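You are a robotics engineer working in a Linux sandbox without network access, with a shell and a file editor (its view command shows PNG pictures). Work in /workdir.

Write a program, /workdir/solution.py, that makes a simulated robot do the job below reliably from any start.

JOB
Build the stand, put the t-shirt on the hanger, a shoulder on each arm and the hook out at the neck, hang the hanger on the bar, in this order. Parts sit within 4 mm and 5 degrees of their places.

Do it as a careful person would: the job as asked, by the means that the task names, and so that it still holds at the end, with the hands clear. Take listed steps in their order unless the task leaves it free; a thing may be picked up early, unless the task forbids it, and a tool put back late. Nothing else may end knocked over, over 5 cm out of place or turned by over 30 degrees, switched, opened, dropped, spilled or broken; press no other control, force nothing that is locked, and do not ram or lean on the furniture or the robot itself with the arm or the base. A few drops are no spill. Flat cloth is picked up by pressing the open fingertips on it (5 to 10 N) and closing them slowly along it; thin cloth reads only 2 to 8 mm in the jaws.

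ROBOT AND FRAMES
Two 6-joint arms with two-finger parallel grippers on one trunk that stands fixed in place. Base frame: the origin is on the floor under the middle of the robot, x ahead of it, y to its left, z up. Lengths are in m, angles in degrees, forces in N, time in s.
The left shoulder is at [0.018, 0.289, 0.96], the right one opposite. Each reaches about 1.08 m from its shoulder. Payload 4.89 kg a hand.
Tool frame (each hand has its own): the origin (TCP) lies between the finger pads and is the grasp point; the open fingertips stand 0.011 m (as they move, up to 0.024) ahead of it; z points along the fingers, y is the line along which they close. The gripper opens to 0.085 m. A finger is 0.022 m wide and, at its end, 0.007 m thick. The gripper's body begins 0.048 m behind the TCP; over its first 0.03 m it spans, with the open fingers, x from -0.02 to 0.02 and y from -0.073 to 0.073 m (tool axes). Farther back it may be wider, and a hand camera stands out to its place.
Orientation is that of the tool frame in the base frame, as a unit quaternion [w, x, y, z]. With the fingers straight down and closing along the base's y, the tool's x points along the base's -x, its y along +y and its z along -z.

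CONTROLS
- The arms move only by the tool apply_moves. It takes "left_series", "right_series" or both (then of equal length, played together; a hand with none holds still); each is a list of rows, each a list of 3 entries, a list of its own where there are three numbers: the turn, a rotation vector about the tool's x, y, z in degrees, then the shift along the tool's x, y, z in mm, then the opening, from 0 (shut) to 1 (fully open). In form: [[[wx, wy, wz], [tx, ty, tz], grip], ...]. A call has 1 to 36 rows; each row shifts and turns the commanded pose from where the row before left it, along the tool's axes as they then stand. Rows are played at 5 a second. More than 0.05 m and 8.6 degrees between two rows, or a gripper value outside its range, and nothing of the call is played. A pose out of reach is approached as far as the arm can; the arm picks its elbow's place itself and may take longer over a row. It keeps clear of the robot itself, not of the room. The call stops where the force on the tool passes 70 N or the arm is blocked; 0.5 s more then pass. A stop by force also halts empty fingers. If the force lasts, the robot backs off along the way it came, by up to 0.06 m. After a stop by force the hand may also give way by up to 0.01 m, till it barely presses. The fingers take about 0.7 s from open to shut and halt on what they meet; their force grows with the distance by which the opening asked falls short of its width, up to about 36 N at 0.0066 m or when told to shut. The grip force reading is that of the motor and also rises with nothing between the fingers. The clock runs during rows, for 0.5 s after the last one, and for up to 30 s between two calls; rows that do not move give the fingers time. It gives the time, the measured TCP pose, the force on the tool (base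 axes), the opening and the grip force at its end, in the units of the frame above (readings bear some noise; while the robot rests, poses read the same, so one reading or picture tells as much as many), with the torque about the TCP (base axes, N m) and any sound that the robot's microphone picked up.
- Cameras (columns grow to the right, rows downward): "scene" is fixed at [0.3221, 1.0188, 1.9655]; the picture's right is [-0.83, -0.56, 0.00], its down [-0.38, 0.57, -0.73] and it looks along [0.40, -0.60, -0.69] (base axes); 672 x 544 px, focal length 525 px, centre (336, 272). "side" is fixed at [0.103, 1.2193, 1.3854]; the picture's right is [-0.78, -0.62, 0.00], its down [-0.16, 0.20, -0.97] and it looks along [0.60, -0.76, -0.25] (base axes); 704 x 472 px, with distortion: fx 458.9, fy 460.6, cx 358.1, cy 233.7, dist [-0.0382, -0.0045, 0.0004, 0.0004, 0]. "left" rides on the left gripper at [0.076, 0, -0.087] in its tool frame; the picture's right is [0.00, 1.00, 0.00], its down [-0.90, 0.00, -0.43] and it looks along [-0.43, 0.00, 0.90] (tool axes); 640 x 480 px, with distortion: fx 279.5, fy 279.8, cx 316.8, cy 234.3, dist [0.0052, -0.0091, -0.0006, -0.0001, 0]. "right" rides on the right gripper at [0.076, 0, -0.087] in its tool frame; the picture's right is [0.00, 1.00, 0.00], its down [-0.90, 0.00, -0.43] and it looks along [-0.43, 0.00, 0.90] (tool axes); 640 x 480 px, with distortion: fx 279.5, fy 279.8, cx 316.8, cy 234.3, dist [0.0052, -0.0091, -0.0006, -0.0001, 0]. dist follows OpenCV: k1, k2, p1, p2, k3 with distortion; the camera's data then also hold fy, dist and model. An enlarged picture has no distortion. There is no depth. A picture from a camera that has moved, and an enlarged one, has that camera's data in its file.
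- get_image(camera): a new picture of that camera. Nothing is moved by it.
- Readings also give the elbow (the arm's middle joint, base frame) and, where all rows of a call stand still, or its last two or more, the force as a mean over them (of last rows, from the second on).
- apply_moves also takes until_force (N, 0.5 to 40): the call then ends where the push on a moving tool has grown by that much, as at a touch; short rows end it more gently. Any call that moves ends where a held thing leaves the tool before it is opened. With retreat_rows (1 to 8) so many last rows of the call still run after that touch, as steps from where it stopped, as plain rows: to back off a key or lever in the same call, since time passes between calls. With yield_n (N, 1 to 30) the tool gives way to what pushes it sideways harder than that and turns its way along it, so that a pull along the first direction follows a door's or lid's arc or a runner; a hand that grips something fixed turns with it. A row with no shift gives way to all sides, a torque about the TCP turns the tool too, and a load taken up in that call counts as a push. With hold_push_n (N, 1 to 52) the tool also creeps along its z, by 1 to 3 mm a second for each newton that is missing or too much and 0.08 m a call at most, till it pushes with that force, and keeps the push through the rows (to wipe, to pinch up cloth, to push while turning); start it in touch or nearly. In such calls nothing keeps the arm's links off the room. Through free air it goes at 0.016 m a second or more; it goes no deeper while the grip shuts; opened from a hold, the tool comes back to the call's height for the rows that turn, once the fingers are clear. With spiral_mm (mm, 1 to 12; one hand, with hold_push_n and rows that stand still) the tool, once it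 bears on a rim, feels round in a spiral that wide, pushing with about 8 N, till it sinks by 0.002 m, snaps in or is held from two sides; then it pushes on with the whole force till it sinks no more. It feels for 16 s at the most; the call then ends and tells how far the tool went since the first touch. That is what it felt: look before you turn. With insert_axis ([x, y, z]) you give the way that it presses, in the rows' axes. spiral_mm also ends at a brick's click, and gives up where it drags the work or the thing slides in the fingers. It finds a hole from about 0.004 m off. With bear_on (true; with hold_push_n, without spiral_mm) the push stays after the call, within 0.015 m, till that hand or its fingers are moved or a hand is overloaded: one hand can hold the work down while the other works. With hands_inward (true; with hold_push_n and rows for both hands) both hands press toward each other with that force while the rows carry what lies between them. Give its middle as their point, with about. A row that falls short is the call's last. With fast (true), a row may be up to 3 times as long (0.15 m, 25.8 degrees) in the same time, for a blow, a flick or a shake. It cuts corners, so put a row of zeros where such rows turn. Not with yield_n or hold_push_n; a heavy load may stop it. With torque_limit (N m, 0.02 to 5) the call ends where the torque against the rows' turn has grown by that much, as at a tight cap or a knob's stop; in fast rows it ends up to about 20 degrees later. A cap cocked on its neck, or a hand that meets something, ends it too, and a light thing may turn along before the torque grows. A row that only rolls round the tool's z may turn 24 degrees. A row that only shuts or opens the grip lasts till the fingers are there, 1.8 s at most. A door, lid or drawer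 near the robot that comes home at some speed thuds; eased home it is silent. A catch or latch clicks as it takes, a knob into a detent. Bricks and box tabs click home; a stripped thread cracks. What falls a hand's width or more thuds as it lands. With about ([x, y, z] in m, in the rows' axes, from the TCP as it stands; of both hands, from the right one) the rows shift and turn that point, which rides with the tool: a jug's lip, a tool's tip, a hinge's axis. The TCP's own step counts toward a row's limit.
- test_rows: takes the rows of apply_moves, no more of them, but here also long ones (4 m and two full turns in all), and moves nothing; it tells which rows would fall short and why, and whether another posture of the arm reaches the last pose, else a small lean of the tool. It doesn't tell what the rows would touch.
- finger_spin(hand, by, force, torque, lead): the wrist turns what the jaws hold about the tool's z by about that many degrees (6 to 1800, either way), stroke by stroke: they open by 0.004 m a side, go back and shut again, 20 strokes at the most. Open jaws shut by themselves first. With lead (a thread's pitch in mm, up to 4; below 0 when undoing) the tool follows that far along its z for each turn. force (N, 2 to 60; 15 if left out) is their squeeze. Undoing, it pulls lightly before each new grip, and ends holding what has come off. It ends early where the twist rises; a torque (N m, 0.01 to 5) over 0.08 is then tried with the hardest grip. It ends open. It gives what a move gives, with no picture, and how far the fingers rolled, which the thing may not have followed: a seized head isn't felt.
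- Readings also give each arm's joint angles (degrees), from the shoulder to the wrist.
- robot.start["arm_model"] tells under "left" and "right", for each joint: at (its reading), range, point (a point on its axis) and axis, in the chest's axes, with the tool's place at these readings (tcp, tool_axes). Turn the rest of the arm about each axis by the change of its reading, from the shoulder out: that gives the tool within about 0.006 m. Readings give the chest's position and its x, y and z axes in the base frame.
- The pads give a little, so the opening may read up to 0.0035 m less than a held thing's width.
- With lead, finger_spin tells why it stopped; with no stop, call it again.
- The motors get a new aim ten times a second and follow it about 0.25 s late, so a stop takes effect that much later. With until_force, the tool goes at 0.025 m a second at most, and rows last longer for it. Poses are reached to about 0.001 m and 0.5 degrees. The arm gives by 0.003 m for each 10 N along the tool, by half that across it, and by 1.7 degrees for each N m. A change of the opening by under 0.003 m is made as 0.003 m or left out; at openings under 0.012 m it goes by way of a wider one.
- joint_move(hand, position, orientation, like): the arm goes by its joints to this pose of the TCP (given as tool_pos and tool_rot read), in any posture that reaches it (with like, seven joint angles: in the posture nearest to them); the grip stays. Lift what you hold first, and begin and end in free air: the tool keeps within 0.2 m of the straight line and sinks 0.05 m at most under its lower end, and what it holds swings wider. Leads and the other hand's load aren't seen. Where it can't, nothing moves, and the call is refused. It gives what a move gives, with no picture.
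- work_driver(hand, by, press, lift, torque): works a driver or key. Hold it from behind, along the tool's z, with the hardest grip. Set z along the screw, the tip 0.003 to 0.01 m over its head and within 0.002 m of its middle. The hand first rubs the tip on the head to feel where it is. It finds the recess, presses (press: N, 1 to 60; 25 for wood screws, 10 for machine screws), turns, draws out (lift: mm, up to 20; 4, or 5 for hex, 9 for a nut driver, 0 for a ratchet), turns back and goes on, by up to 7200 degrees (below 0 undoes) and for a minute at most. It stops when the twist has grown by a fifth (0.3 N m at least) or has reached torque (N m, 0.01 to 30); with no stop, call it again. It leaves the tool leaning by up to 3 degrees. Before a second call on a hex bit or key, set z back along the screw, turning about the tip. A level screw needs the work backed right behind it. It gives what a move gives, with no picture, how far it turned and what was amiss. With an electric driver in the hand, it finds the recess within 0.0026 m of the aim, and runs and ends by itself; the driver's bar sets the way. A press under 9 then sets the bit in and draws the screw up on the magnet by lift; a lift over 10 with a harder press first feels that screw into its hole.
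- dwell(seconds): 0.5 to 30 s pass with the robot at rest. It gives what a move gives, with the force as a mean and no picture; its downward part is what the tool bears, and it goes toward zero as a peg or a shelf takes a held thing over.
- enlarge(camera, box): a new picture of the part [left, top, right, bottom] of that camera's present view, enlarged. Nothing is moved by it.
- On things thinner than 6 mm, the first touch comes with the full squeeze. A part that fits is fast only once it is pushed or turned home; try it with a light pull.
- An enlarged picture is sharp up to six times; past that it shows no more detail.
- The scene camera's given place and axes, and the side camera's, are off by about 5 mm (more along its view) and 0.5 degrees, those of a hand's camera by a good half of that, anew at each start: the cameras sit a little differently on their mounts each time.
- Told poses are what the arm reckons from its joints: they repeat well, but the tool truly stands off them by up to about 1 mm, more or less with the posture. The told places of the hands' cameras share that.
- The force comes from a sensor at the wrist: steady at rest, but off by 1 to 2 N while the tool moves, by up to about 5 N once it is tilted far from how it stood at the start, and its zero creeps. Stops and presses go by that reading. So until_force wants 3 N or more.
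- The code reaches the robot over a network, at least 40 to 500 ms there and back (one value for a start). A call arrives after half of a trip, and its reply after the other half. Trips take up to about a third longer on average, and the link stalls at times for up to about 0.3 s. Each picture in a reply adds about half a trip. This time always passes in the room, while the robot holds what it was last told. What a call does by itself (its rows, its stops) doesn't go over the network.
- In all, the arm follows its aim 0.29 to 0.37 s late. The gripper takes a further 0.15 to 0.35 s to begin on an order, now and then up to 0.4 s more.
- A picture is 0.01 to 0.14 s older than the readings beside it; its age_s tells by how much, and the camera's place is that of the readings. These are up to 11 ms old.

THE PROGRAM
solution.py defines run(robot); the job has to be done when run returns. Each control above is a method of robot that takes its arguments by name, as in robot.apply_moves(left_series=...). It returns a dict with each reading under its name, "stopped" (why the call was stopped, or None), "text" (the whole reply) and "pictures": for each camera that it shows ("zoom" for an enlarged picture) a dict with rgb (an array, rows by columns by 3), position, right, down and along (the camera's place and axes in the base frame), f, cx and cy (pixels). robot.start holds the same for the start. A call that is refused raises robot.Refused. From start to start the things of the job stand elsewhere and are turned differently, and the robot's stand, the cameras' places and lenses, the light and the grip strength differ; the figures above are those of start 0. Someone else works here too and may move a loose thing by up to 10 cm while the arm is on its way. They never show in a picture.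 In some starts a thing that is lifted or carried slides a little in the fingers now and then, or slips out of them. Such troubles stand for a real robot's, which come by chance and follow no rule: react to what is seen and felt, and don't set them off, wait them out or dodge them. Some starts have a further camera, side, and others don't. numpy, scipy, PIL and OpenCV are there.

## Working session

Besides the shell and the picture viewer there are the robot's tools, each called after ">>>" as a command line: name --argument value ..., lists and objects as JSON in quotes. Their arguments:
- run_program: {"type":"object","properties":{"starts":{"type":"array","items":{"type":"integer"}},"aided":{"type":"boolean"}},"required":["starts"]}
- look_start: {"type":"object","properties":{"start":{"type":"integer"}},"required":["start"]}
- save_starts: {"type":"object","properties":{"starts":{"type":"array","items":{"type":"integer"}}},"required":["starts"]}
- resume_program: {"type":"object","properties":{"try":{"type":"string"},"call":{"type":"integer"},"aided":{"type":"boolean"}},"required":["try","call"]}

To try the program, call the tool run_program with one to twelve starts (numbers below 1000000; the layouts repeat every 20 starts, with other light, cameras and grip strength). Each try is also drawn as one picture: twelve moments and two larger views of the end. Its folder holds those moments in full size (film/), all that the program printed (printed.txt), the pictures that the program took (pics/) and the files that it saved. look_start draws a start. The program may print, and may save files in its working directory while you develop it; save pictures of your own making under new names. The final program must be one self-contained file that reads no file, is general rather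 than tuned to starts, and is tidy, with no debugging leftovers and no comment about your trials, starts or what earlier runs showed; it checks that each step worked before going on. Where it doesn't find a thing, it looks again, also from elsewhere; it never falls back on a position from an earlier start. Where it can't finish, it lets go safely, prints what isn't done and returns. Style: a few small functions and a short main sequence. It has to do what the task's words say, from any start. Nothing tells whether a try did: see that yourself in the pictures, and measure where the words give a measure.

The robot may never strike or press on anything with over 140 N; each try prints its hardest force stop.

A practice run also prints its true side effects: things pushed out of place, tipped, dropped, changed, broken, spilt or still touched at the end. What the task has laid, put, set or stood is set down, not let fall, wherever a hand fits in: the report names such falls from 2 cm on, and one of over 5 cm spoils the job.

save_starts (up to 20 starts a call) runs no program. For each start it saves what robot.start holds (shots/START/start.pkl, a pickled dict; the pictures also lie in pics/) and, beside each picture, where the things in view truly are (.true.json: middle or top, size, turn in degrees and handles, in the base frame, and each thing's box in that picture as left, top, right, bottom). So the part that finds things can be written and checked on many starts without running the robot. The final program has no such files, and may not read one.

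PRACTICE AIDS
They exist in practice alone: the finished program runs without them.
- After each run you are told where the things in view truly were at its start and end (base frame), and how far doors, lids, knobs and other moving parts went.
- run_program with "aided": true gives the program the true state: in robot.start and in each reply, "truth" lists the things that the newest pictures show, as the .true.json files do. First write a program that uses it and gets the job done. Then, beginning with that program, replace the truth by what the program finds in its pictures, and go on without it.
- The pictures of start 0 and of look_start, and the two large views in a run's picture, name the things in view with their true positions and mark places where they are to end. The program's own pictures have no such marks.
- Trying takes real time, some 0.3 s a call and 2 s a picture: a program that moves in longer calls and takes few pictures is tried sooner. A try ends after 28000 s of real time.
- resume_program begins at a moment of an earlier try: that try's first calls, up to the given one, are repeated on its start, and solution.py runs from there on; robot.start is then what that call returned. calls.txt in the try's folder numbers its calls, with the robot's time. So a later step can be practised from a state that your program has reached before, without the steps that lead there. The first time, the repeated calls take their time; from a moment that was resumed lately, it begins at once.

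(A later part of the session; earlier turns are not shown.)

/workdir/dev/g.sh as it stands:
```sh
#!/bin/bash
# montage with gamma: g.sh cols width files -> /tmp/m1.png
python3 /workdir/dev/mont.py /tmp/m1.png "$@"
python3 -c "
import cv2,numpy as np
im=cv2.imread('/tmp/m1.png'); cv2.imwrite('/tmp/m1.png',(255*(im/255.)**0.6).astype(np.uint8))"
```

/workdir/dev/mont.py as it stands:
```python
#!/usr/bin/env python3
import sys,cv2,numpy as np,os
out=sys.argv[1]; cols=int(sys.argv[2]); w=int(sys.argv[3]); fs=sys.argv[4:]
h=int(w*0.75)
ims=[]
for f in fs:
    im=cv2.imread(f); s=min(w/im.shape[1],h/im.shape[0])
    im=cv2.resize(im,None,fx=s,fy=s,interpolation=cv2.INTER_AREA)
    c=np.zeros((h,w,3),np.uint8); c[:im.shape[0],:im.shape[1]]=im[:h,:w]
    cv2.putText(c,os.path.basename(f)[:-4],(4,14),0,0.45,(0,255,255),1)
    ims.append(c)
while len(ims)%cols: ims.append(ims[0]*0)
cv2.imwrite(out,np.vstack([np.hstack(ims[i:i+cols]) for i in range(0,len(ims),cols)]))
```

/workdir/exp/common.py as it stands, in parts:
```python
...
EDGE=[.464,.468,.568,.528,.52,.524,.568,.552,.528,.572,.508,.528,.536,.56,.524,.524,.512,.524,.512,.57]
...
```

>>> run_program --starts '[16,18,11,15,13,14,0,10]' --aided true

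```text
start 16: the program ran to its end; ended at 154 s after 64 calls; force stops 0; side effects: cr joiner1 on the floor; cr hook1 on the floor; cr head1 on the floor; cr knob1 on the floor; cr joiner2 on the floor; cr hook2 on the floor; picture: runs/016_start16/film.png
truly, at the start (base frame, m): rail base middle [0.915, 0.01, 0.751], turned -88.0 degrees; steel tube middle [0.781, -0.299, 0.746], turned -99.0 degrees; steel tube middle [0.768, -0.382, 0.746], turned -99.0 degrees; tube joiner middle [0.606, -0.146, 0.758], turned -57.0 degrees; side hook middle [0.582, 0.128, 0.731], turned -69.0 degrees; post head middle [0.633, 0.003, 0.756], turned -35.0 degrees; steel tube middle [0.774, -0.34, 0.746], turned -99.0 degrees; steel tube middle [0.761, -0.423, 0.746], turned -99.0 degrees; tube joiner middle [0.713, -0.148, 0.758], turned -42.0 degrees; side hook middle [0.704, 0.043, 0.731], turned 68.0 degrees; post head middle [0.673, -0.062, 0.756], turned -80.0 degrees; top bar middle [0.755, -0.465, 0.746], turned -9.0 degrees; end knob middle [0.742, 0.278, 0.732], turned 118.0 degrees; end knob middle [0.713, 0.193, 0.732], turned -64.0 degrees; t-shirt middle [0.679, 0.44, 0.755], its own corners (two of the hem, then the upper outer ends) [[0.646, 0.423, 0.734], [0.612, 0.452, 0.721], [0.657, 0.395, 0.721], [0.592, 0.507, 0.721]], the middle of its top edge [0.721, 0.455, 0.722], 15% lying open; hanger middle [0.967, 0.482, 0.742], turned -101.0 degrees
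truly, at the end (base frame, m): rail base middle [0.915, 0.01, 0.751], turned -88.0 degrees; steel tube middle [0.781, -0.299, 0.746], turned -99.0 degrees; steel tube middle [0.768, -0.382, 0.746], turned -99.0 degrees; tube joiner middle [0.405, -0.394, 0.012], turned 5.0 degrees; side hook middle [0.342, 0.133, 0.009], turned -65.0 degrees; post head middle [0.486, 0.101, 0.012], turned -166.0 degrees; steel tube middle [0.774, -0.34, 0.746], turned -99.0 degrees; steel tube middle [0.761, -0.423, 0.746], turned -99.0 degrees; tube joiner middle [0.408, 0.361, 0.012], turned -16.0 degrees; side hook middle [0.546, 0.003, 0.011], turned -104.0 degrees; post head middle [0.441, -0.062, 0.036], turned -47.0 degrees; top bar middle [0.755, -0.465, 0.746], turned -9.0 degrees; end knob middle [0.547, 0.38, 0.012], turned -75.0 degrees; end knob middle [0.592, 0.204, 0.012], turned 133.0 degrees; t-shirt middle [0.711, 0.02, 0.731], its own corners (two of the hem, then the upper outer ends) [[0.641, 0.205, 0.728], [0.649, -0.155, 0.722], [0.651, -0.179, 0.721], [0.676, 0.255, 0.73]], the middle of its top edge [0.705, -0.026, 0.749], 43% lying open; hanger middle [0.967, 0.482, 0.742], turned -101.0 degrees

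start 18: the program ran to its end; ended at 199 s after 111 calls; force stops 0; side effects: cr joiner1 on the floor; cr hook1 on the floor; cr head1 on the floor; cr joiner2 on the floor; cr hook2 on the floor; cr head2 on the floor; picture: runs/016_start18/film.png
truly, at the start (base frame, m): rail base middle [0.916, -0.052, 0.751], turned -87.0 degrees; steel tube middle [0.789, -0.367, 0.746], turned -96.0 degrees; steel tube middle [0.78, -0.45, 0.746], turned -96.0 degrees; tube joiner middle [0.712, -0.055, 0.758], turned -129.0 degrees; side hook middle [0.759, 0.232, 0.731], turned 14.0 degrees; post head middle [0.613, 0.11, 0.756], turned -83.0 degrees; steel tube middle [0.785, -0.409, 0.746], turned -96.0 degrees; steel tube middle [0.776, -0.492, 0.746], turned -96.0 degrees; tube joiner middle [0.631, -0.099, 0.758], turned 137.0 degrees; side hook middle [0.673, 0.032, 0.731], turned 139.0 degrees; post head middle [0.584, 0.174, 0.756], turned -172.0 degrees; top bar middle [0.771, -0.534, 0.746], turned -6.0 degrees; end knob middle [0.577, 0.289, 0.732], turned -178.0 degrees; end knob middle [0.637, -0.158, 0.732], turned -29.0 degrees; t-shirt middle [0.679, 0.39, 0.755], its own corners (two of the hem, then the upper outer ends) [[0.646, 0.373, 0.734], [0.612, 0.402, 0.721], [0.657, 0.345, 0.721], [0.592, 0.457, 0.721]], the middle of its top edge [0.721, 0.405, 0.722], 15% lying open; hanger middle [0.956, 0.388, 0.742], turned -81.0 degrees
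truly, at the end (base frame, m): rail base middle [0.916, -0.052, 0.751], turned -87.0 degrees; steel tube middle [0.789, -0.367, 0.746], turned -96.0 degrees; steel tube middle [0.78, -0.45, 0.746], turned -96.0 degrees; tube joiner middle [0.622, 0.14, 0.012], turned 162.0 degrees; side hook middle [0.436, 0.227, 0.011], turned -12.0 degrees; post head middle [0.508, 0.068, 0.012], turned 84.0 degrees; steel tube middle [0.785, -0.409, 0.746], turned -96.0 degrees; steel tube middle [0.776, -0.492, 0.746], turned -96.0 degrees; tube joiner middle [0.271, 0.129, 0.012], turned 3.0 degrees; side hook middle [0.458, 0.387, 0.011], turned 85.0 degrees; post head middle [0.227, 0.156, 0.012], turned -140.0 degrees; top bar middle [0.771, -0.534, 0.746], turned -6.0 degrees; end knob middle [0.577, 0.289, 0.732], turned -178.0 degrees; end knob middle [0.156, -0.06, 0.06], turned -148.0 degrees; t-shirt middle [0.7, 0.083, 1.06], its own corners (two of the hem, then the upper outer ends) [[0.668, 0.215, 0.88], [0.775, 0.049, 0.797], [0.708, 0.004, 1.024], [0.631, 0.196, 1.063]], the middle of its top edge [0.68, 0.06, 1.172], 11% lying open; hanger middle [0.609, 0.155, 1.274], turned 130.0 degrees

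start 11: the program ran to its end; ended at 213 s after 117 calls; force stops 0; side effects: cr joiner1 on the floor; cr hook1 on the floor; cr head1 on the floor; cr knob1 on the floor; cr joiner2 on the floor; cr hook2 on the floor; picture: runs/016_start11/film.png
truly, at the start (base frame, m): rail base middle [0.901, -0.022, 0.751], turned -84.0 degrees; steel tube middle [0.722, -0.319, 0.746], turned -95.0 degrees; steel tube middle [0.714, -0.403, 0.746], turned -95.0 degrees; tube joiner middle [0.579, -0.046, 0.758], turned 108.0 degrees; side hook middle [0.661, 0.289, 0.731], turned -171.0 degrees; post head middle [0.693, 0.211, 0.756], turned 38.0 degrees; steel tube middle [0.718, -0.361, 0.746], turned -95.0 degrees; steel tube middle [0.71, -0.445, 0.746], turned -95.0 degrees; tube joiner middle [0.602, -0.229, 0.758], turned 92.0 degrees; side hook middle [0.688, 0.061, 0.731], turned 152.0 degrees; post head middle [0.602, 0.065, 0.756], turned 39.0 degrees; top bar middle [0.706, -0.486, 0.746], turned -5.0 degrees; end knob middle [0.708, -0.043, 0.732], turned -41.0 degrees; end knob middle [0.599, -0.147, 0.732], turned -152.0 degrees; t-shirt middle [0.679, 0.44, 0.755], its own corners (two of the hem, then the upper outer ends) [[0.646, 0.423, 0.734], [0.612, 0.452, 0.721], [0.657, 0.395, 0.721], [0.592, 0.507, 0.721]], the middle of its top edge [0.721, 0.455, 0.722], 15% lying open; hanger middle [0.92, 0.479, 0.742], turned -98.0 degrees
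truly, at the end (base frame, m): rail base middle [0.901, -0.022, 0.751], turned -84.0 degrees; steel tube middle [0.722, -0.319, 0.746], turned -95.0 degrees; steel tube middle [0.714, -0.403, 0.746], turned -95.0 degrees; tube joiner middle [0.272, 0.539, 0.012], turned -135.0 degrees; side hook middle [0.473, 0.39, 0.01], turned 104.0 degrees; post head middle [0.457, 0.211, 0.036], turned 15.0 degrees; steel tube middle [0.718, -0.361, 0.746], turned -95.0 degrees; steel tube middle [0.71, -0.445, 0.746], turned -95.0 degrees; tube joiner middle [0.524, -0.039, 0.012], turned 154.0 degrees; side hook middle [0.63, -0.205, 0.011], turned -23.0 degrees; post head middle [0.454, 0.034, 0.012], turned -120.0 degrees; top bar middle [0.706, -0.486, 0.746], turned -5.0 degrees; end knob middle [0.778, -0.014, 0.012], turned -42.0 degrees; end knob middle [0.591, -0.438, 0.012], turned -155.0 degrees; t-shirt middle [0.731, -0.106, 0.739], its own corners (two of the hem, then the upper outer ends) [[0.821, 0.085, 0.735], [0.845, -0.203, 0.722], [0.601, -0.218, 0.725], [0.662, 0.027, 0.731]], the middle of its top edge [0.827, -0.146, 0.75], 28% lying open; hanger middle [0.604, 0.157, 1.276], turned -151.0 degrees

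start 15: the program ran to its end; ended at 195 s after 117 calls; force stops 0; side effects: cr joiner1 on the floor; cr hook1 on the floor; cr head1 on the floor; cr knob1 on the floor; cr joiner2 on the floor; cr hook2 on the floor; picture: runs/016_start15/film.png
truly, at the start (base frame, m): rail base middle [0.926, -0.033, 0.751], turned -89.0 degrees; steel tube middle [0.833, -0.377, 0.746], turned -109.0 degrees; steel tube middle [0.806, -0.457, 0.746], turned -109.0 degrees; tube joiner middle [0.626, -0.34, 0.758], turned 73.0 degrees; side hook middle [0.746, 0.07, 0.731], turned 81.0 degrees; post head middle [0.623, -0.11, 0.756], turned -22.0 degrees; steel tube middle [0.819, -0.417, 0.746], turned -109.0 degrees; steel tube middle [0.792, -0.496, 0.746], turned -109.0 degrees; tube joiner middle [0.597, 0.053, 0.758], turned -141.0 degrees; side hook middle [0.656, -0.019, 0.731], turned 55.0 degrees; post head middle [0.644, 0.219, 0.756], turned 25.0 degrees; top bar middle [0.778, -0.536, 0.746], turned -19.0 degrees; end knob middle [0.734, -0.114, 0.732], turned -14.0 degrees; end knob middle [0.585, 0.153, 0.732], turned -40.0 degrees; t-shirt middle [0.679, 0.39, 0.755], its own corners (two of the hem, then the upper outer ends) [[0.646, 0.373, 0.734], [0.612, 0.402, 0.721], [0.657, 0.345, 0.721], [0.592, 0.457, 0.721]], the middle of its top edge [0.721, 0.405, 0.722], 15% lying open; hanger middle [0.936, 0.423, 0.742], turned -82.0 degrees
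truly, at the end (base frame, m): rail base middle [0.926, -0.033, 0.751], turned -89.0 degrees; steel tube middle [0.833, -0.377, 0.746], turned -109.0 degrees; steel tube middle [0.806, -0.457, 0.746], turned -109.0 degrees; tube joiner middle [0.324, -0.581, 0.012], turned 3.0 degrees; side hook middle [0.546, 0.521, 0.01], turned -116.0 degrees; post head middle [0.504, 0.183, 0.012], turned -152.0 degrees; steel tube middle [0.819, -0.417, 0.746], turned -109.0 degrees; steel tube middle [0.792, -0.496, 0.746], turned -109.0 degrees; tube joiner middle [0.504, -0.17, 0.012], turned -157.0 degrees; side hook middle [0.41, -0.056, 0.008], turned -118.0 degrees; post head middle [0.455, 0.219, 0.036], turned 35.0 degrees; top bar middle [0.778, -0.536, 0.746], turned -19.0 degrees; end knob middle [0.569, -0.111, 0.012], turned 156.0 degrees; end knob middle [0.401, 0.037, 0.012], turned -13.0 degrees; t-shirt middle [0.722, -0.128, 0.74], its own corners (two of the hem, then the upper outer ends) [[0.737, 0.123, 0.722], [0.641, -0.22, 0.722], [0.605, -0.246, 0.721], [0.623, -0.029, 0.729]], the middle of its top edge [0.792, -0.152, 0.77], 31% lying open; hanger middle [0.604, 0.154, 1.275], turned -171.0 degrees

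start 13: the program ran to its end; ended at 194 s after 117 calls; force stops 0; side effects: cr joiner1 on the floor; cr hook1 on the floor; cr head1 on the floor; cr knob1 on the floor; cr joiner2 on the floor; cr hook2 on the floor; picture: runs/016_start13/film.png
truly, at the start (base frame, m): rail base middle [0.927, -0.067, 0.751], turned -91.0 degrees; steel tube middle [0.936, -0.385, 0.746], turned -106.0 degrees; steel tube middle [0.913, -0.466, 0.746], turned -106.0 degrees; tube joiner middle [0.685, -0.362, 0.758], turned -106.0 degrees; side hook middle [0.693, 0.154, 0.731], turned 17.0 degrees; post head middle [0.763, 0.026, 0.756], turned 8.0 degrees; steel tube middle [0.925, -0.425, 0.746], turned -106.0 degrees; steel tube middle [0.902, -0.506, 0.746], turned -106.0 degrees; tube joiner middle [0.672, -0.178, 0.758], turned -143.0 degrees; side hook middle [0.675, -0.056, 0.731], turned -11.0 degrees; post head middle [0.659, -0.288, 0.756], turned 102.0 degrees; top bar middle [0.89, -0.546, 0.746], turned -16.0 degrees; end knob middle [0.594, -0.068, 0.732], turned 83.0 degrees; end knob middle [0.696, -0.113, 0.732], turned 77.0 degrees; t-shirt middle [0.729, 0.39, 0.755], its own corners (two of the hem, then the upper outer ends) [[0.696, 0.373, 0.734], [0.662, 0.402, 0.721], [0.707, 0.345, 0.721], [0.642, 0.457, 0.721]], the middle of its top edge [0.771, 0.405, 0.722], 15% lying open; hanger middle [0.999, 0.378, 0.742], turned -78.0 degrees
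truly, at the end (base frame, m): rail base middle [0.927, -0.067, 0.751], turned -91.0 degrees; steel tube middle [0.936, -0.385, 0.746], turned -106.0 degrees; steel tube middle [0.913, -0.466, 0.746], turned -106.0 degrees; tube joiner middle [0.506, -0.409, 0.012], turned 176.0 degrees; side hook middle [0.328, 0.106, 0.011], turned -90.0 degrees; post head middle [0.489, 0.024, 0.036], turned 38.0 degrees; steel tube middle [0.925, -0.425, 0.746], turned -106.0 degrees; steel tube middle [0.902, -0.506, 0.746], turned -106.0 degrees; tube joiner middle [0.73, -0.453, 0.012], turned -141.0 degrees; side hook middle [0.295, -0.298, 0.011], turned -19.0 degrees; post head middle [0.518, -0.241, 0.013], turned 143.0 degrees; top bar middle [0.89, -0.546, 0.746], turned -16.0 degrees; end knob middle [0.381, 0.029, 0.012], turned -134.0 degrees; end knob middle [0.658, -0.094, 0.732], turned -44.0 degrees; t-shirt middle [0.701, 0.072, 1.03], its own corners (two of the hem, then the upper outer ends) [[0.641, 0.166, 0.832], [0.719, 0.024, 0.745], [0.632, 0.059, 1.008], [0.644, 0.137, 1.102]], the middle of its top edge [0.698, 0.044, 1.167], 11% lying open; hanger middle [0.61, 0.153, 1.275], turned 126.0 degrees

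start 14: the program ran to its end; ended at 196 s after 117 calls; force stops 0; side effects: cr joiner1 on the floor; cr hook1 on the floor; cr head1 on the floor; cr knob1 on the floor; cr joiner2 on the floor; cr hook2 on the floor; picture: runs/016_start14/film.png
truly, at the start (base frame, m): rail base middle [0.897, 0.083, 0.751], turned -93.0 degrees; steel tube middle [0.862, -0.228, 0.746], turned -97.0 degrees; steel tube middle [0.852, -0.311, 0.746], turned -97.0 degrees; tube joiner middle [0.713, -0.129, 0.758], turned -115.0 degrees; side hook middle [0.645, 0.336, 0.731], turned 156.0 degrees; post head middle [0.65, -0.045, 0.756], turned 82.0 degrees; steel tube middle [0.857, -0.27, 0.746], turned -97.0 degrees; steel tube middle [0.847, -0.353, 0.746], turned -97.0 degrees; tube joiner middle [0.672, 0.272, 0.758], turned 73.0 degrees; side hook middle [0.648, 0.171, 0.731], turned -119.0 degrees; post head middle [0.631, 0.1, 0.756], turned -7.0 degrees; top bar middle [0.842, -0.395, 0.746], turned -7.0 degrees; end knob middle [0.673, 0.008, 0.732], turned 117.0 degrees; end knob middle [0.57, 0.166, 0.732], turned -84.0 degrees; t-shirt middle [0.679, 0.54, 0.755], its own corners (two of the hem, then the upper outer ends) [[0.646, 0.523, 0.734], [0.612, 0.552, 0.721], [0.657, 0.495, 0.721], [0.592, 0.607, 0.721]], the middle of its top edge [0.721, 0.555, 0.722], 15% lying open; hanger middle [0.969, 0.581, 0.742], turned -83.0 degrees
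truly, at the end (base frame, m): rail base middle [0.897, 0.083, 0.751], turned -93.0 degrees; steel tube middle [0.862, -0.228, 0.746], turned -97.0 degrees; steel tube middle [0.852, -0.311, 0.746], turned -97.0 degrees; tube joiner middle [0.508, 0.108, 0.012], turned 163.0 degrees; side hook middle [0.573, 0.276, 0.009], turned -164.0 degrees; post head middle [0.452, -0.045, 0.036], turned 55.0 degrees; steel tube middle [0.857, -0.27, 0.746], turned -97.0 degrees; steel tube middle [0.847, -0.353, 0.746], turned -97.0 degrees; tube joiner middle [0.374, 0.11, 0.012], turned -104.0 degrees; side hook middle [0.835, -0.352, 0.011], turned 120.0 degrees; post head middle [0.453, 0.099, 0.036], turned -27.0 degrees; top bar middle [0.842, -0.395, 0.746], turned -7.0 degrees; end knob middle [0.052, -0.297, 0.012], turned 82.0 degrees; end knob middle [0.446, 0.299, 0.012], turned 152.0 degrees; t-shirt middle [0.743, 0.01, 0.74], its own corners (two of the hem, then the upper outer ends) [[0.812, 0.164, 0.723], [0.776, -0.078, 0.722], [0.658, -0.009, 0.721], [0.692, 0.142, 0.729]], the middle of its top edge [0.887, -0.014, 0.75], 25% lying open; hanger middle [0.604, 0.158, 1.275], turned -162.0 degrees

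start 0: the program ran to its end; ended at 177 s after 111 calls; force stops 0; side effects: cr joiner1 on the floor; cr head1 on the floor; cr knob1 on the floor; cr joiner2 on the floor; cr hook2 on the floor; cr head2 on the floor; picture: runs/016_start0/film.png
truly, at the start (base frame, m): rail base middle [0.857, 0.092, 0.751], turned -95.0 degrees; steel tube middle [0.738, -0.258, 0.746], turned -75.0 degrees; steel tube middle [0.761, -0.339, 0.746], turned -75.0 degrees; tube joiner middle [0.641, -0.144, 0.758], turned 121.0 degrees; side hook middle [0.751, 0.409, 0.731], turned 107.0 degrees; post head middle [0.58, 0.334, 0.756], turned -23.0 degrees; steel tube middle [0.75, -0.299, 0.746], turned -75.0 degrees; steel tube middle [0.772, -0.38, 0.746], turned -75.0 degrees; tube joiner middle [0.595, -0.09, 0.758], turned 6.0 degrees; side hook middle [0.598, 0.137, 0.731], turned -121.0 degrees; post head middle [0.575, 0.261, 0.756], turned 61.0 degrees; top bar middle [0.783, -0.42, 0.746], turned 15.0 degrees; end knob middle [0.626, 0.056, 0.732], turned 62.0 degrees; end knob middle [0.639, 0.269, 0.732], turned 76.0 degrees; t-shirt middle [0.629, 0.54, 0.755], its own corners (two of the hem, then the upper outer ends) [[0.596, 0.523, 0.734], [0.562, 0.552, 0.721], [0.607, 0.495, 0.721], [0.542, 0.607, 0.721]], the middle of its top edge [0.671, 0.555, 0.722], 15% lying open; hanger middle [0.955, 0.56, 0.742], turned -83.0 degrees
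truly, at the end (base frame, m): rail base middle [0.857, 0.092, 0.751], turned -95.0 degrees; steel tube middle [0.738, -0.258, 0.746], turned -75.0 degrees; steel tube middle [0.761, -0.339, 0.746], turned -75.0 degrees; tube joiner middle [0.263, -0.75, 0.012], turned 177.0 degrees; side hook middle [0.751, 0.409, 0.731], turned 107.0 degrees; post head middle [0.415, 0.365, 0.012], turned -27.0 degrees; steel tube middle [0.75, -0.299, 0.746], turned -75.0 degrees; steel tube middle [0.772, -0.38, 0.746], turned -75.0 degrees; tube joiner middle [0.325, 0.122, 0.012], turned -29.0 degrees; side hook middle [0.428, 0.252, 0.011], turned 78.0 degrees; post head middle [0.26, 0.468, 0.012], turned 18.0 degrees; top bar middle [0.783, -0.42, 0.746], turned 15.0 degrees; end knob middle [0.772, 0.165, 0.012], turned -76.0 degrees; end knob middle [0.283, 0.737, 0.012], turned 139.0 degrees; t-shirt middle [0.509, 0.205, 0.967], its own corners (two of the hem, then the upper outer ends) [[0.443, 0.174, 0.737], [0.584, 0.172, 0.726], [0.605, 0.163, 0.897], [0.374, 0.213, 1.12]], the middle of its top edge [0.548, 0.211, 1.181], 12% lying open; hanger middle [0.605, 0.156, 1.275], turned 167.0 degrees

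start 10: the program ran to its end; ended at 224 s after 117 calls; force stops 0; side effects: cr joiner1 on the floor; cr hook1 on the floor; cr head1 on the floor; cr knob1 on the floor; cr joiner2 on the floor; cr head2 on the floor; picture: runs/016_start10/film.png
truly, at the start (base frame, m): rail base middle [0.913, -0.038, 0.751], turned -94.0 degrees; steel tube middle [0.789, -0.389, 0.746], turned -86.0 degrees; steel tube middle [0.796, -0.473, 0.746], turned -86.0 degrees; tube joiner middle [0.566, -0.222, 0.758], turned -100.0 degrees; side hook middle [0.654, 0.189, 0.731], turned 110.0 degrees; post head middle [0.604, -0.005, 0.756], turned -42.0 degrees; steel tube middle [0.792, -0.431, 0.746], turned -86.0 degrees; steel tube middle [0.799, -0.515, 0.746], turned -86.0 degrees; tube joiner middle [0.672, -0.149, 0.758], turned 15.0 degrees; side hook middle [0.722, 0.036, 0.731], turned -66.0 degrees; post head middle [0.649, -0.308, 0.756], turned 75.0 degrees; top bar middle [0.802, -0.556, 0.746], turned 4.0 degrees; end knob middle [0.735, 0.206, 0.732], turned 78.0 degrees; end knob middle [0.621, 0.059, 0.732], turned -176.0 degrees; t-shirt middle [0.679, 0.39, 0.755], its own corners (two of the hem, then the upper outer ends) [[0.646, 0.373, 0.734], [0.612, 0.402, 0.721], [0.657, 0.345, 0.721], [0.592, 0.457, 0.721]], the middle of its top edge [0.721, 0.405, 0.722], 15% lying open; hanger middle [0.997, 0.413, 0.742], turned -96.0 degrees
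truly, at the end (base frame, m): rail base middle [0.913, -0.038, 0.751], turned -94.0 degrees; steel tube middle [0.789, -0.389, 0.746], turned -86.0 degrees; steel tube middle [0.796, -0.473, 0.746], turned -86.0 degrees; tube joiner middle [0.699, -0.504, 0.012], turned 175.0 degrees; side hook middle [0.463, 0.31, 0.009], turned 36.0 degrees; post head middle [0.368, 0.168, 0.012], turned -161.0 degrees; steel tube middle [0.792, -0.431, 0.746], turned -86.0 degrees; steel tube middle [0.799, -0.515, 0.746], turned -86.0 degrees; tube joiner middle [0.411, 0.102, 0.012], turned 69.0 degrees; side hook middle [0.76, -0.118, 0.731], turned -66.0 degrees; post head middle [0.437, -0.309, 0.036], turned 79.0 degrees; top bar middle [0.802, -0.556, 0.746], turned 4.0 degrees; end knob middle [0.103, 0.434, 0.012], turned 160.0 degrees; end knob middle [0.907, 0.251, 0.012], turned 171.0 degrees; t-shirt middle [0.766, -0.096, 0.742], its own corners (two of the hem, then the upper outer ends) [[0.67, -0.043, 0.732], [0.61, -0.169, 0.722], [0.69, -0.024, 0.725], [0.798, 0.025, 0.727]], the middle of its top edge [0.893, -0.011, 0.755], 28% lying open; hanger middle [0.604, 0.158, 1.276], turned -161.0 degrees
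```

```bash
cd /workdir
for n in 16 18 11 15 13 14 0 10; do echo == $n; grep -E "grasp|touch|pinch|ear| i[0-5] " runs/016_start$n/log.txt | sed -E 's/gaps [0-9.]+ /g/; s/neck.*\] \[/[/; s/ +/ /g' | cut -c1-120; done; dev/g.sh 4 490 $(for n in 16 18 11 15 13 14 0 10; do echo runs/016_start$n/{c,d}.png; done)
```

```text
== 16
t=137.8 grasp g0.0024 F [-0.4 0. -0.7] [ 0. -1.4 -1.5] T [-0.03, -0.07, 0.02] [(-101.0, 90)]
== 18
t=113.9 grasp g0.0036 F [ 0.3 -0.3 -1.8] [-2.4 2.8 0.8] T [0.02, 0.02, 0.0] [(-81.0, 90)]
t=149.1 touch 0.7463 g0.0384 F [0.4 0.5 0.3] [-0.8 -0.6 2.5] T [-0.05, 0.06, -0.02] [(42.0, 90)]
t=152.4 pinch 0.7479 g0.0036 F [0.1 0.3 0.2] [-0.5 -0.3 3.1] T [-0.02, 0.02, -0.02] [(42.0, 90)]
t=169.7 ear g0.0063 F [-0.3 -0.1 -0.2] [0.1 0.1 7.4] T [0.02, -0.01, -0.02] [(43.0, 90)]
t=172.7 i0 g0.006 F [-0.6 -0.4 -0.3] [-0.3 0. 0. ] T [0.0, -0.03, -0.08] [(66.0, 90)]
t=175.3 i1 g0.006 F [-0.8 -0.1 0.1] [-0.1 0. 0.3] T [-0.03, -0.06, -0.04] [(77.0, 89)]
t=178.1 i2 g0.006 F [-0.3 0. -0.4] [-0.2 0.2 0.5] T [0.0, -0.01, -0.03] [(84.0, 90)]
t=180.8 i3 g0.006 F [-0.2 0.2 -0.8] [ 0.1 -0.3 0.5] T [-0.03, 0.03, -0.05] [(90.0, 89)]
t=183.4 i4 g0.006 F [-0.5 0. -0.4] [0.2 0.1 0. ] T [0.01, 0.01, -0.07] [(92.0, 89)]
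t=186.8 i5 g0.006 F [-0.5 1.9 -0.5] [ 0.3 -1.7 0.2] T [-0.12, 0.07, -0.01] [(94.0, 89)]
== 11
t=127.2 grasp g0.0024 F [ 0.9 0.1 -1.1] [-3.8 -0.7 -0.3] T [-0.02, 0.12, 0.0] [(-98.0, 90)]
t=162.5 touch 0.7473 g0.0343 F [-0.6 1.5 0.5] [-0.3 -0.1 2.3] T [-0.16, -0.05, 0.0] [(42.0, 90)]
t=165.2 pinch 0.7479 g0.0035 F [-0.5 1. 0.5] [-0.9 -0.4 5.1] T [-0.1, -0.05, 0.0] [(42.0, 90)]
t=182.4 ear g0.0035 F [-0.6 0.7 0.4] [1.4 0.3 6.9] T [-0.09, -0.07, 0.0] [(42.0, 89)]
t=185.4 i0 g0.0035 F [-1.3 -0.2 0. ] [0.8 1.9 0. ] T [-0.15, -0.09, -0.13] [(65.0, 89)]
t=188.4 i1 g0.0035 F [-1.2 0.1 0.3] [0.4 1.1 0.3] T [-0.04, -0.12, -0.02] [(75.0, 89)]
t=191.4 i2 g0.0035 F [-0.5 0.4 0.1] [0.2 0.9 0.3] T [-0.06, -0.03, 0.0] [(83.0, 89)]
t=194.1 i3 g0.0035 F [-0.8 0.7 0.4] [ 0.7 0.7 -0.1] T [-0.09, -0.07, -0.02] [(88.0, 90)]
t=196.9 i4 g0.0035 F [-0.8 0.5 -0.5] [1.2 0.6 0. ] T [-0.06, -0.06, -0.03] [(91.0, 89)]
t=200.6 i5 g0.0035 F [-1.5 1. -0.4] [ 0.4 -0.7 0.2] T [-0.04, -0.14, 0.0] [(93.0, 89)]
== 15
t=122.1 grasp g0.0036 F [ 0.4 -0.4 -1. ] [1.6 1.4 2.7] T [0.07, 0.04, 0.03] [(-82.0, 90)]
t=155.3 touch 0.7475 g0.0255 F [ 0.1 -0.1 -0.2] [-0.8 -0.3 3.2] T [0.06, 0.03, -0.01] [(43.0, 90)]
t=158.1 pinch 0.7467 g0.0021 F [ 0.1 0.1 -0.4] [-0.7 -2.5 10. ] T [0.03, 0.03, 0.0] [(43.0, 90)]
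t=172.7 ear g0.0045 F [-0.4 -0.4 -1. ] [ 0.2 -0.5 4.8] T [0.08, -0.04, -0.03] [(43.0, 90)]
t=175.6 i0 g0.0039 F [-0.7 -0.4 -0.1] [ 0.5 -0.6 -0.2] T [0.05, -0.08, -0.02] [(67.0, 90)]
t=177.5 i1 g0.0039 F [-1.2 0.1 -0.2] [ 0.6 -0.5 0. ] T [0.0, -0.15, -0.02] [(77.0, 90)]
t=179.3 i2 g0.0039 F [-0.4 -0.2 -0.4] [0.5 0.6 0.6] T [0.04, -0.02, -0.02] [(85.0, 90)]
t=181.0 i3 g0.0039 F [-0.5 -0.3 -0.4] [2.5 0. 0.6] T [0.1, 0.02, -0.06] [(90.0, 90)]
t=182.8 i4 g0.0039 F [-0.5 0.2 -0.7] [ 1.9 -0.4 0.5] T [0.03, 0.01, -0.05] [(93.0, 90)]
t=185.3 i5 g0.0039 F [-1.1 0.8 -0.9] [ 1.3 -1.4 0.4] T [0.02, -0.07, 0.02] [(95.0, 90)]
== 13
t=117.7 grasp g0.0027 F [-0.3 -1.6 -0.8] [-1.9 0.1 -0.1] T [0.21, -0.03, 0.12] [(-78.0, 90)]
t=152.3 touch 0.7552 g0.0512 F [-0.1 0.5 0.6] [ 0.2 -0.1 0.8] T [-0.05, -0.01, -0.01] [(42.0, 90)]
t=156.1 pinch 0.7503 g0.0068 F [-0.1 0.9 0.3] [-0.4 -0.6 5.6] T [-0.1, -0.01, 0.0] [(42.0, 90)]
t=172.4 ear g0.004 F [-0.5 0.6 0. ] [-0.1 -0.7 13.9] T [-0.06, -0.03, 0.0] [(42.0, 89)]
t=175.2 i0 g0.0036 F [-1.2 0.7 0.1] [-0.9 1. -0.1] T [-0.12, -0.1, -0.03] [(66.0, 89)]
t=176.8 i1 g0.0036 F [-1.8 0.6 0.2] [-0.4 1. -0.6] T [-0.11, -0.18, -0.05] [(76.0, 89)]
t=178.6 i2 g0.0036 F [-0.9 1. -0.1] [-0.7 1.7 -0.3] T [-0.14, -0.08, 0.0] [(84.0, 89)]
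t=180.1 i3 g0.0036 F [-1.5 1.1 0.2] [-0.2 1. -0.3] T [-0.13, -0.15, -0.01] [(89.0, 89)]
t=181.9 i4 g0.0036 F [-1.5 1.3 0.4] [-0.1 0.8 -0.2] T [-0.17, -0.09, -0.07] [(92.0, 88)]
t=184.2 i5 g0.0036 F [-1.5 3. 0.6] [ 0.5 -0.6 -0.2] T [-0.23, -0.07, 0.05] [(94.0, 88)]
== 14
t=117.0 grasp g0.0028 F [-0.1 1.8 -0.6] [-1.4 2.4 -4.7] T [-0.32, 0.02, -0.03] [(-83.0, 90)]
t=151.2 touch 0.7492 g0.0252 F [ 0.4 -0.7 -0.2] [ 0.1 -0.3 2.1] T [0.13, 0.07, -0.01] [(42.0, 90)]
t=158.5 pinch 0.7492 g0.0056 F [ 0.8 -0.8 -0.7] [0.4 0.6 2.9] T [0.15, 0.13, 0.0] [(42.0, 90)]
t=172.5 ear g0.0036 F [-0.4 -0.7 -0.6] [-0.5 -0.1 9.1] T [0.08, -0.03, -0.01] [(42.0, 89)]
t=175.5 i0 g0.0036 F [-0.4 -0.8 0. ] [ 0.1 0.9 -0.7] T [0.07, -0.01, -0.06] [(66.0, 89)]
t=177.3 i1 g0.0036 F [-0.7 -0.6 -0.1] [ 0.6 1. -0.5] T [0.07, -0.03, -0.07] [(76.0, 89)]
t=179.4 i2 g0.0036 F [ 0. -1.1 -0.1] [ 0.2 0.7 -0.4] T [0.14, 0.04, -0.05] [(84.0, 89)]
t=181.2 i3 g0.0036 F [-0.4 0.1 -0.5] [ 1.3 0.7 -0.9] T [0.0, 0.03, -0.04] [(89.0, 89)]
t=183.2 i4 g0.0036 F [-0.1 -0.1 -0.1] [ 1.5 0.5 -0.5] T [0.02, 0.07, -0.06] [(92.0, 89)]
t=185.9 i5 g0.0036 F [-0.1 0.7 0.1] [ 0.8 -0.9 -0.5] T [-0.04, 0.05, -0.01] [(94.0, 89)]
== 0
t=103.1 grasp g0.0028 F [-0.5 -0.1 -0.1] [ 0.2 -1.4 1.5] T [-0.01, 0.0, 0.09] [(-83.0, 90)]
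t=135.5 touch 0.7487 g0.0259 F [ 0.2 -0.3 -0.8] [-0.5 -0.2 3.4] T [0.06, 0.02, 0.0] [(42.0, 90)]
t=138.4 pinch 0.7483 g0.0018 F [ 0.2 -0.5 -0.9] [-0.1 -0.3 5.2] T [0.1, 0.03, 0.0] [(42.0, 90)]
t=154.5 ear g0.0032 F [-0.4 -0.6 -0.3] [-0.2 0.4 8.2] T [0.08, -0.05, -0.01] [(42.0, 90)]
t=157.4 i0 g0.0032 F [-0.4 -0.6 -0.7] [-0.4 0.4 -0.3] T [0.04, -0.03, -0.03] [(65.0, 90)]
t=159.2 i1 g0.0032 F [ 0.1 -0.8 -0.8] [-0.5 0.8 -0.2] T [0.02, 0.01, -0.03] [(75.0, 90)]
t=161.4 i2 g0.0032 F [ 6.5 -12.7 -0.2] [-7.1 12.9 -0.1] T [-0.03, -0.06, -0.21] [(81.0, 90)]
t=163.0 i3 g0.0028 F [ 4.1 -16.7 -0.8] [-3.8 16.6 0.2] T [-0.02, 0.01, -0.82] [(83.0, 89)]
t=164.9 i4 g0.0028 F [-0.3 -2.3 -0.9] [1. 2.1 0.2] T [0.06, 0.06, -0.24] [(90.0, 90)]
t=167.7 i5 g0.0028 F [-2.6 2.7 -1. ] [ 2.5 -3. 0.4] T [0.02, 0.02, -0.16] [(92.0, 90)]
== 10
t=129.5 grasp g0.0028 F [ 0.1 -0.1 -0.5] [ 0. 1.5 -7.6] T [-0.02, 0.05, 0.05] [(-96.0, 90)]
t=165.8 touch 0.7479 g0.0424 F [-0.3 0.4 -0.3] [-0.3 -0.3 2.7] T [-0.08, -0.03, 0.01] [(44.0, 90)]
t=173.5 pinch 0.7494 g0.0064 F [-0.6 0.4 -0.4] [-0.2 0.6 9.3] T [-0.07, -0.07, 0.0] [(44.0, 89)]
t=191.3 ear g0.0052 F [-1. -0.1 -0.6] [ 2.6 0.2 11.2] T [0.01, -0.11, -0.02] [(43.0, 89)]
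t=195.3 i0 g0.0048 F [-0.2 0. -1.2] [ 1.2 0.4 -0.2] T [-0.02, 0.05, 0.01] [(67.0, 89)]
t=198.2 i1 g0.0048 F [-0.1 0.2 -0.5] [ 0.9 0.1 -0.3] T [-0.05, 0.05, 0.0] [(77.0, 89)]
t=201.3 i2 g0.0048 F [-0.7 0.2 -1.4] [ 1.1 0.2 -0.1] T [-0.07, -0.01, 0.0] [(85.0, 89)]
t=204.2 i3 g0.0048 F [ 0.3 0.3 -1. ] [ 2. 0.2 -0.3] T [-0.07, 0.14, -0.03] [(90.0, 89)]
t=207.2 i4 g0.0048 F [ 0.2 0.3 -1.4] [ 1.8 -0.3 -0.6] T [-0.06, 0.12, -0.01] [(93.0, 89)]
t=210.8 i5 g0.0048 F [-0.5 0.9 -1. ] [ 1.6 -1.2 -0.9] T [-0.07, 0.06, 0.02] [(95.0, 89)]
```

View /tmp/m1.png

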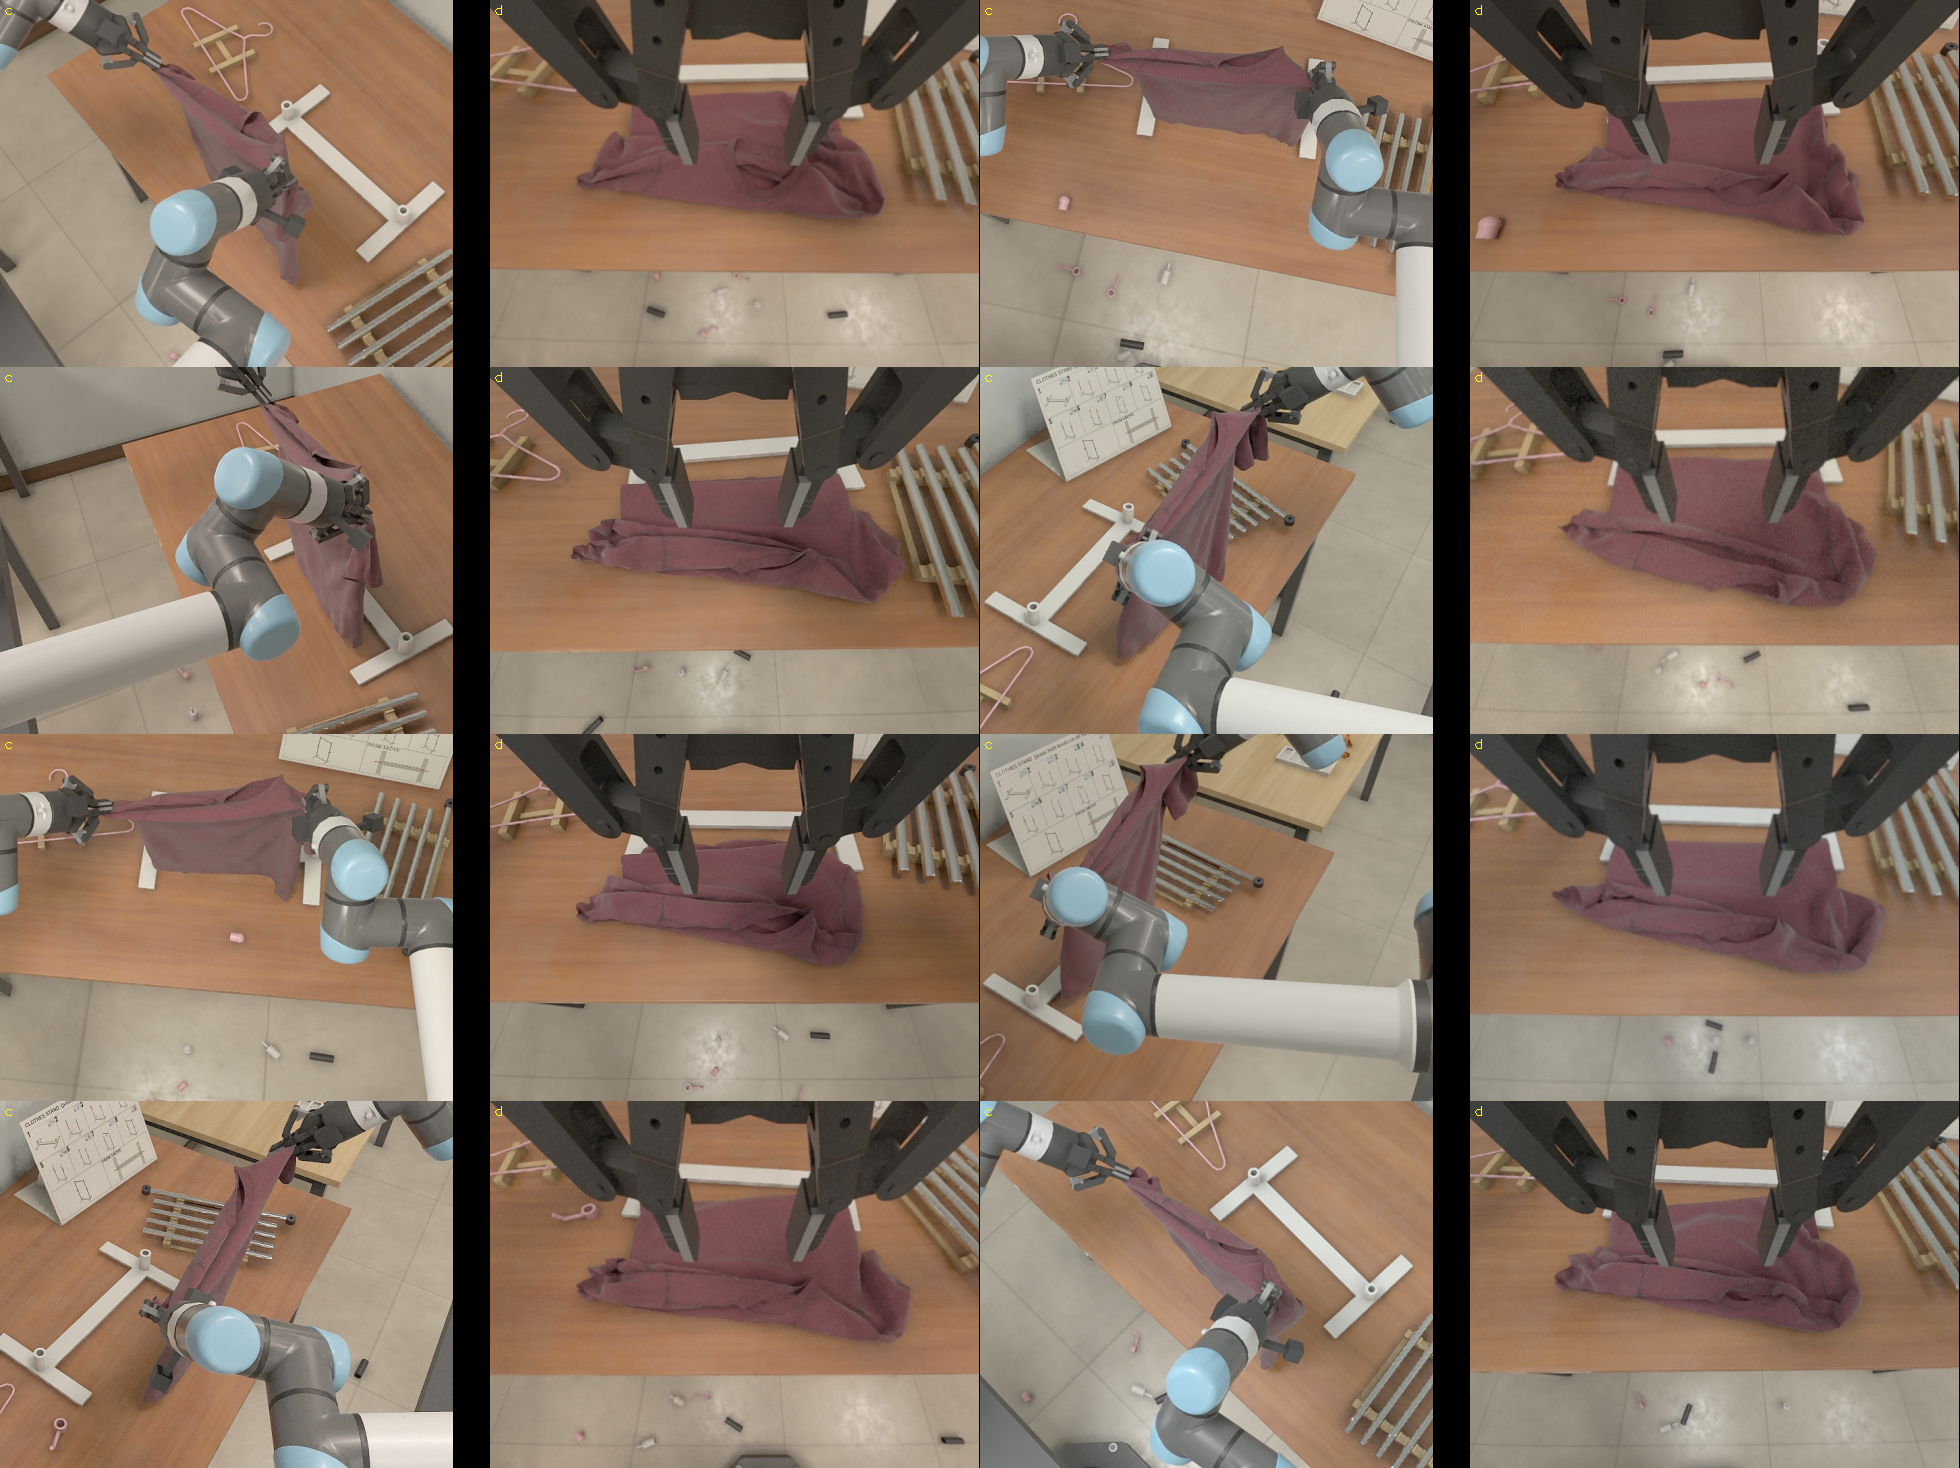

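```bash
cd /workdir && dev/g.sh 5 392 runs/016_start0/{e,el,es,f,fl,g,i0l,i1,i1s,i2,i2l,i2s,i3,i3l,i3s,i4,i4l,i5l,yl,z}.png
```

```text
(no output)
```

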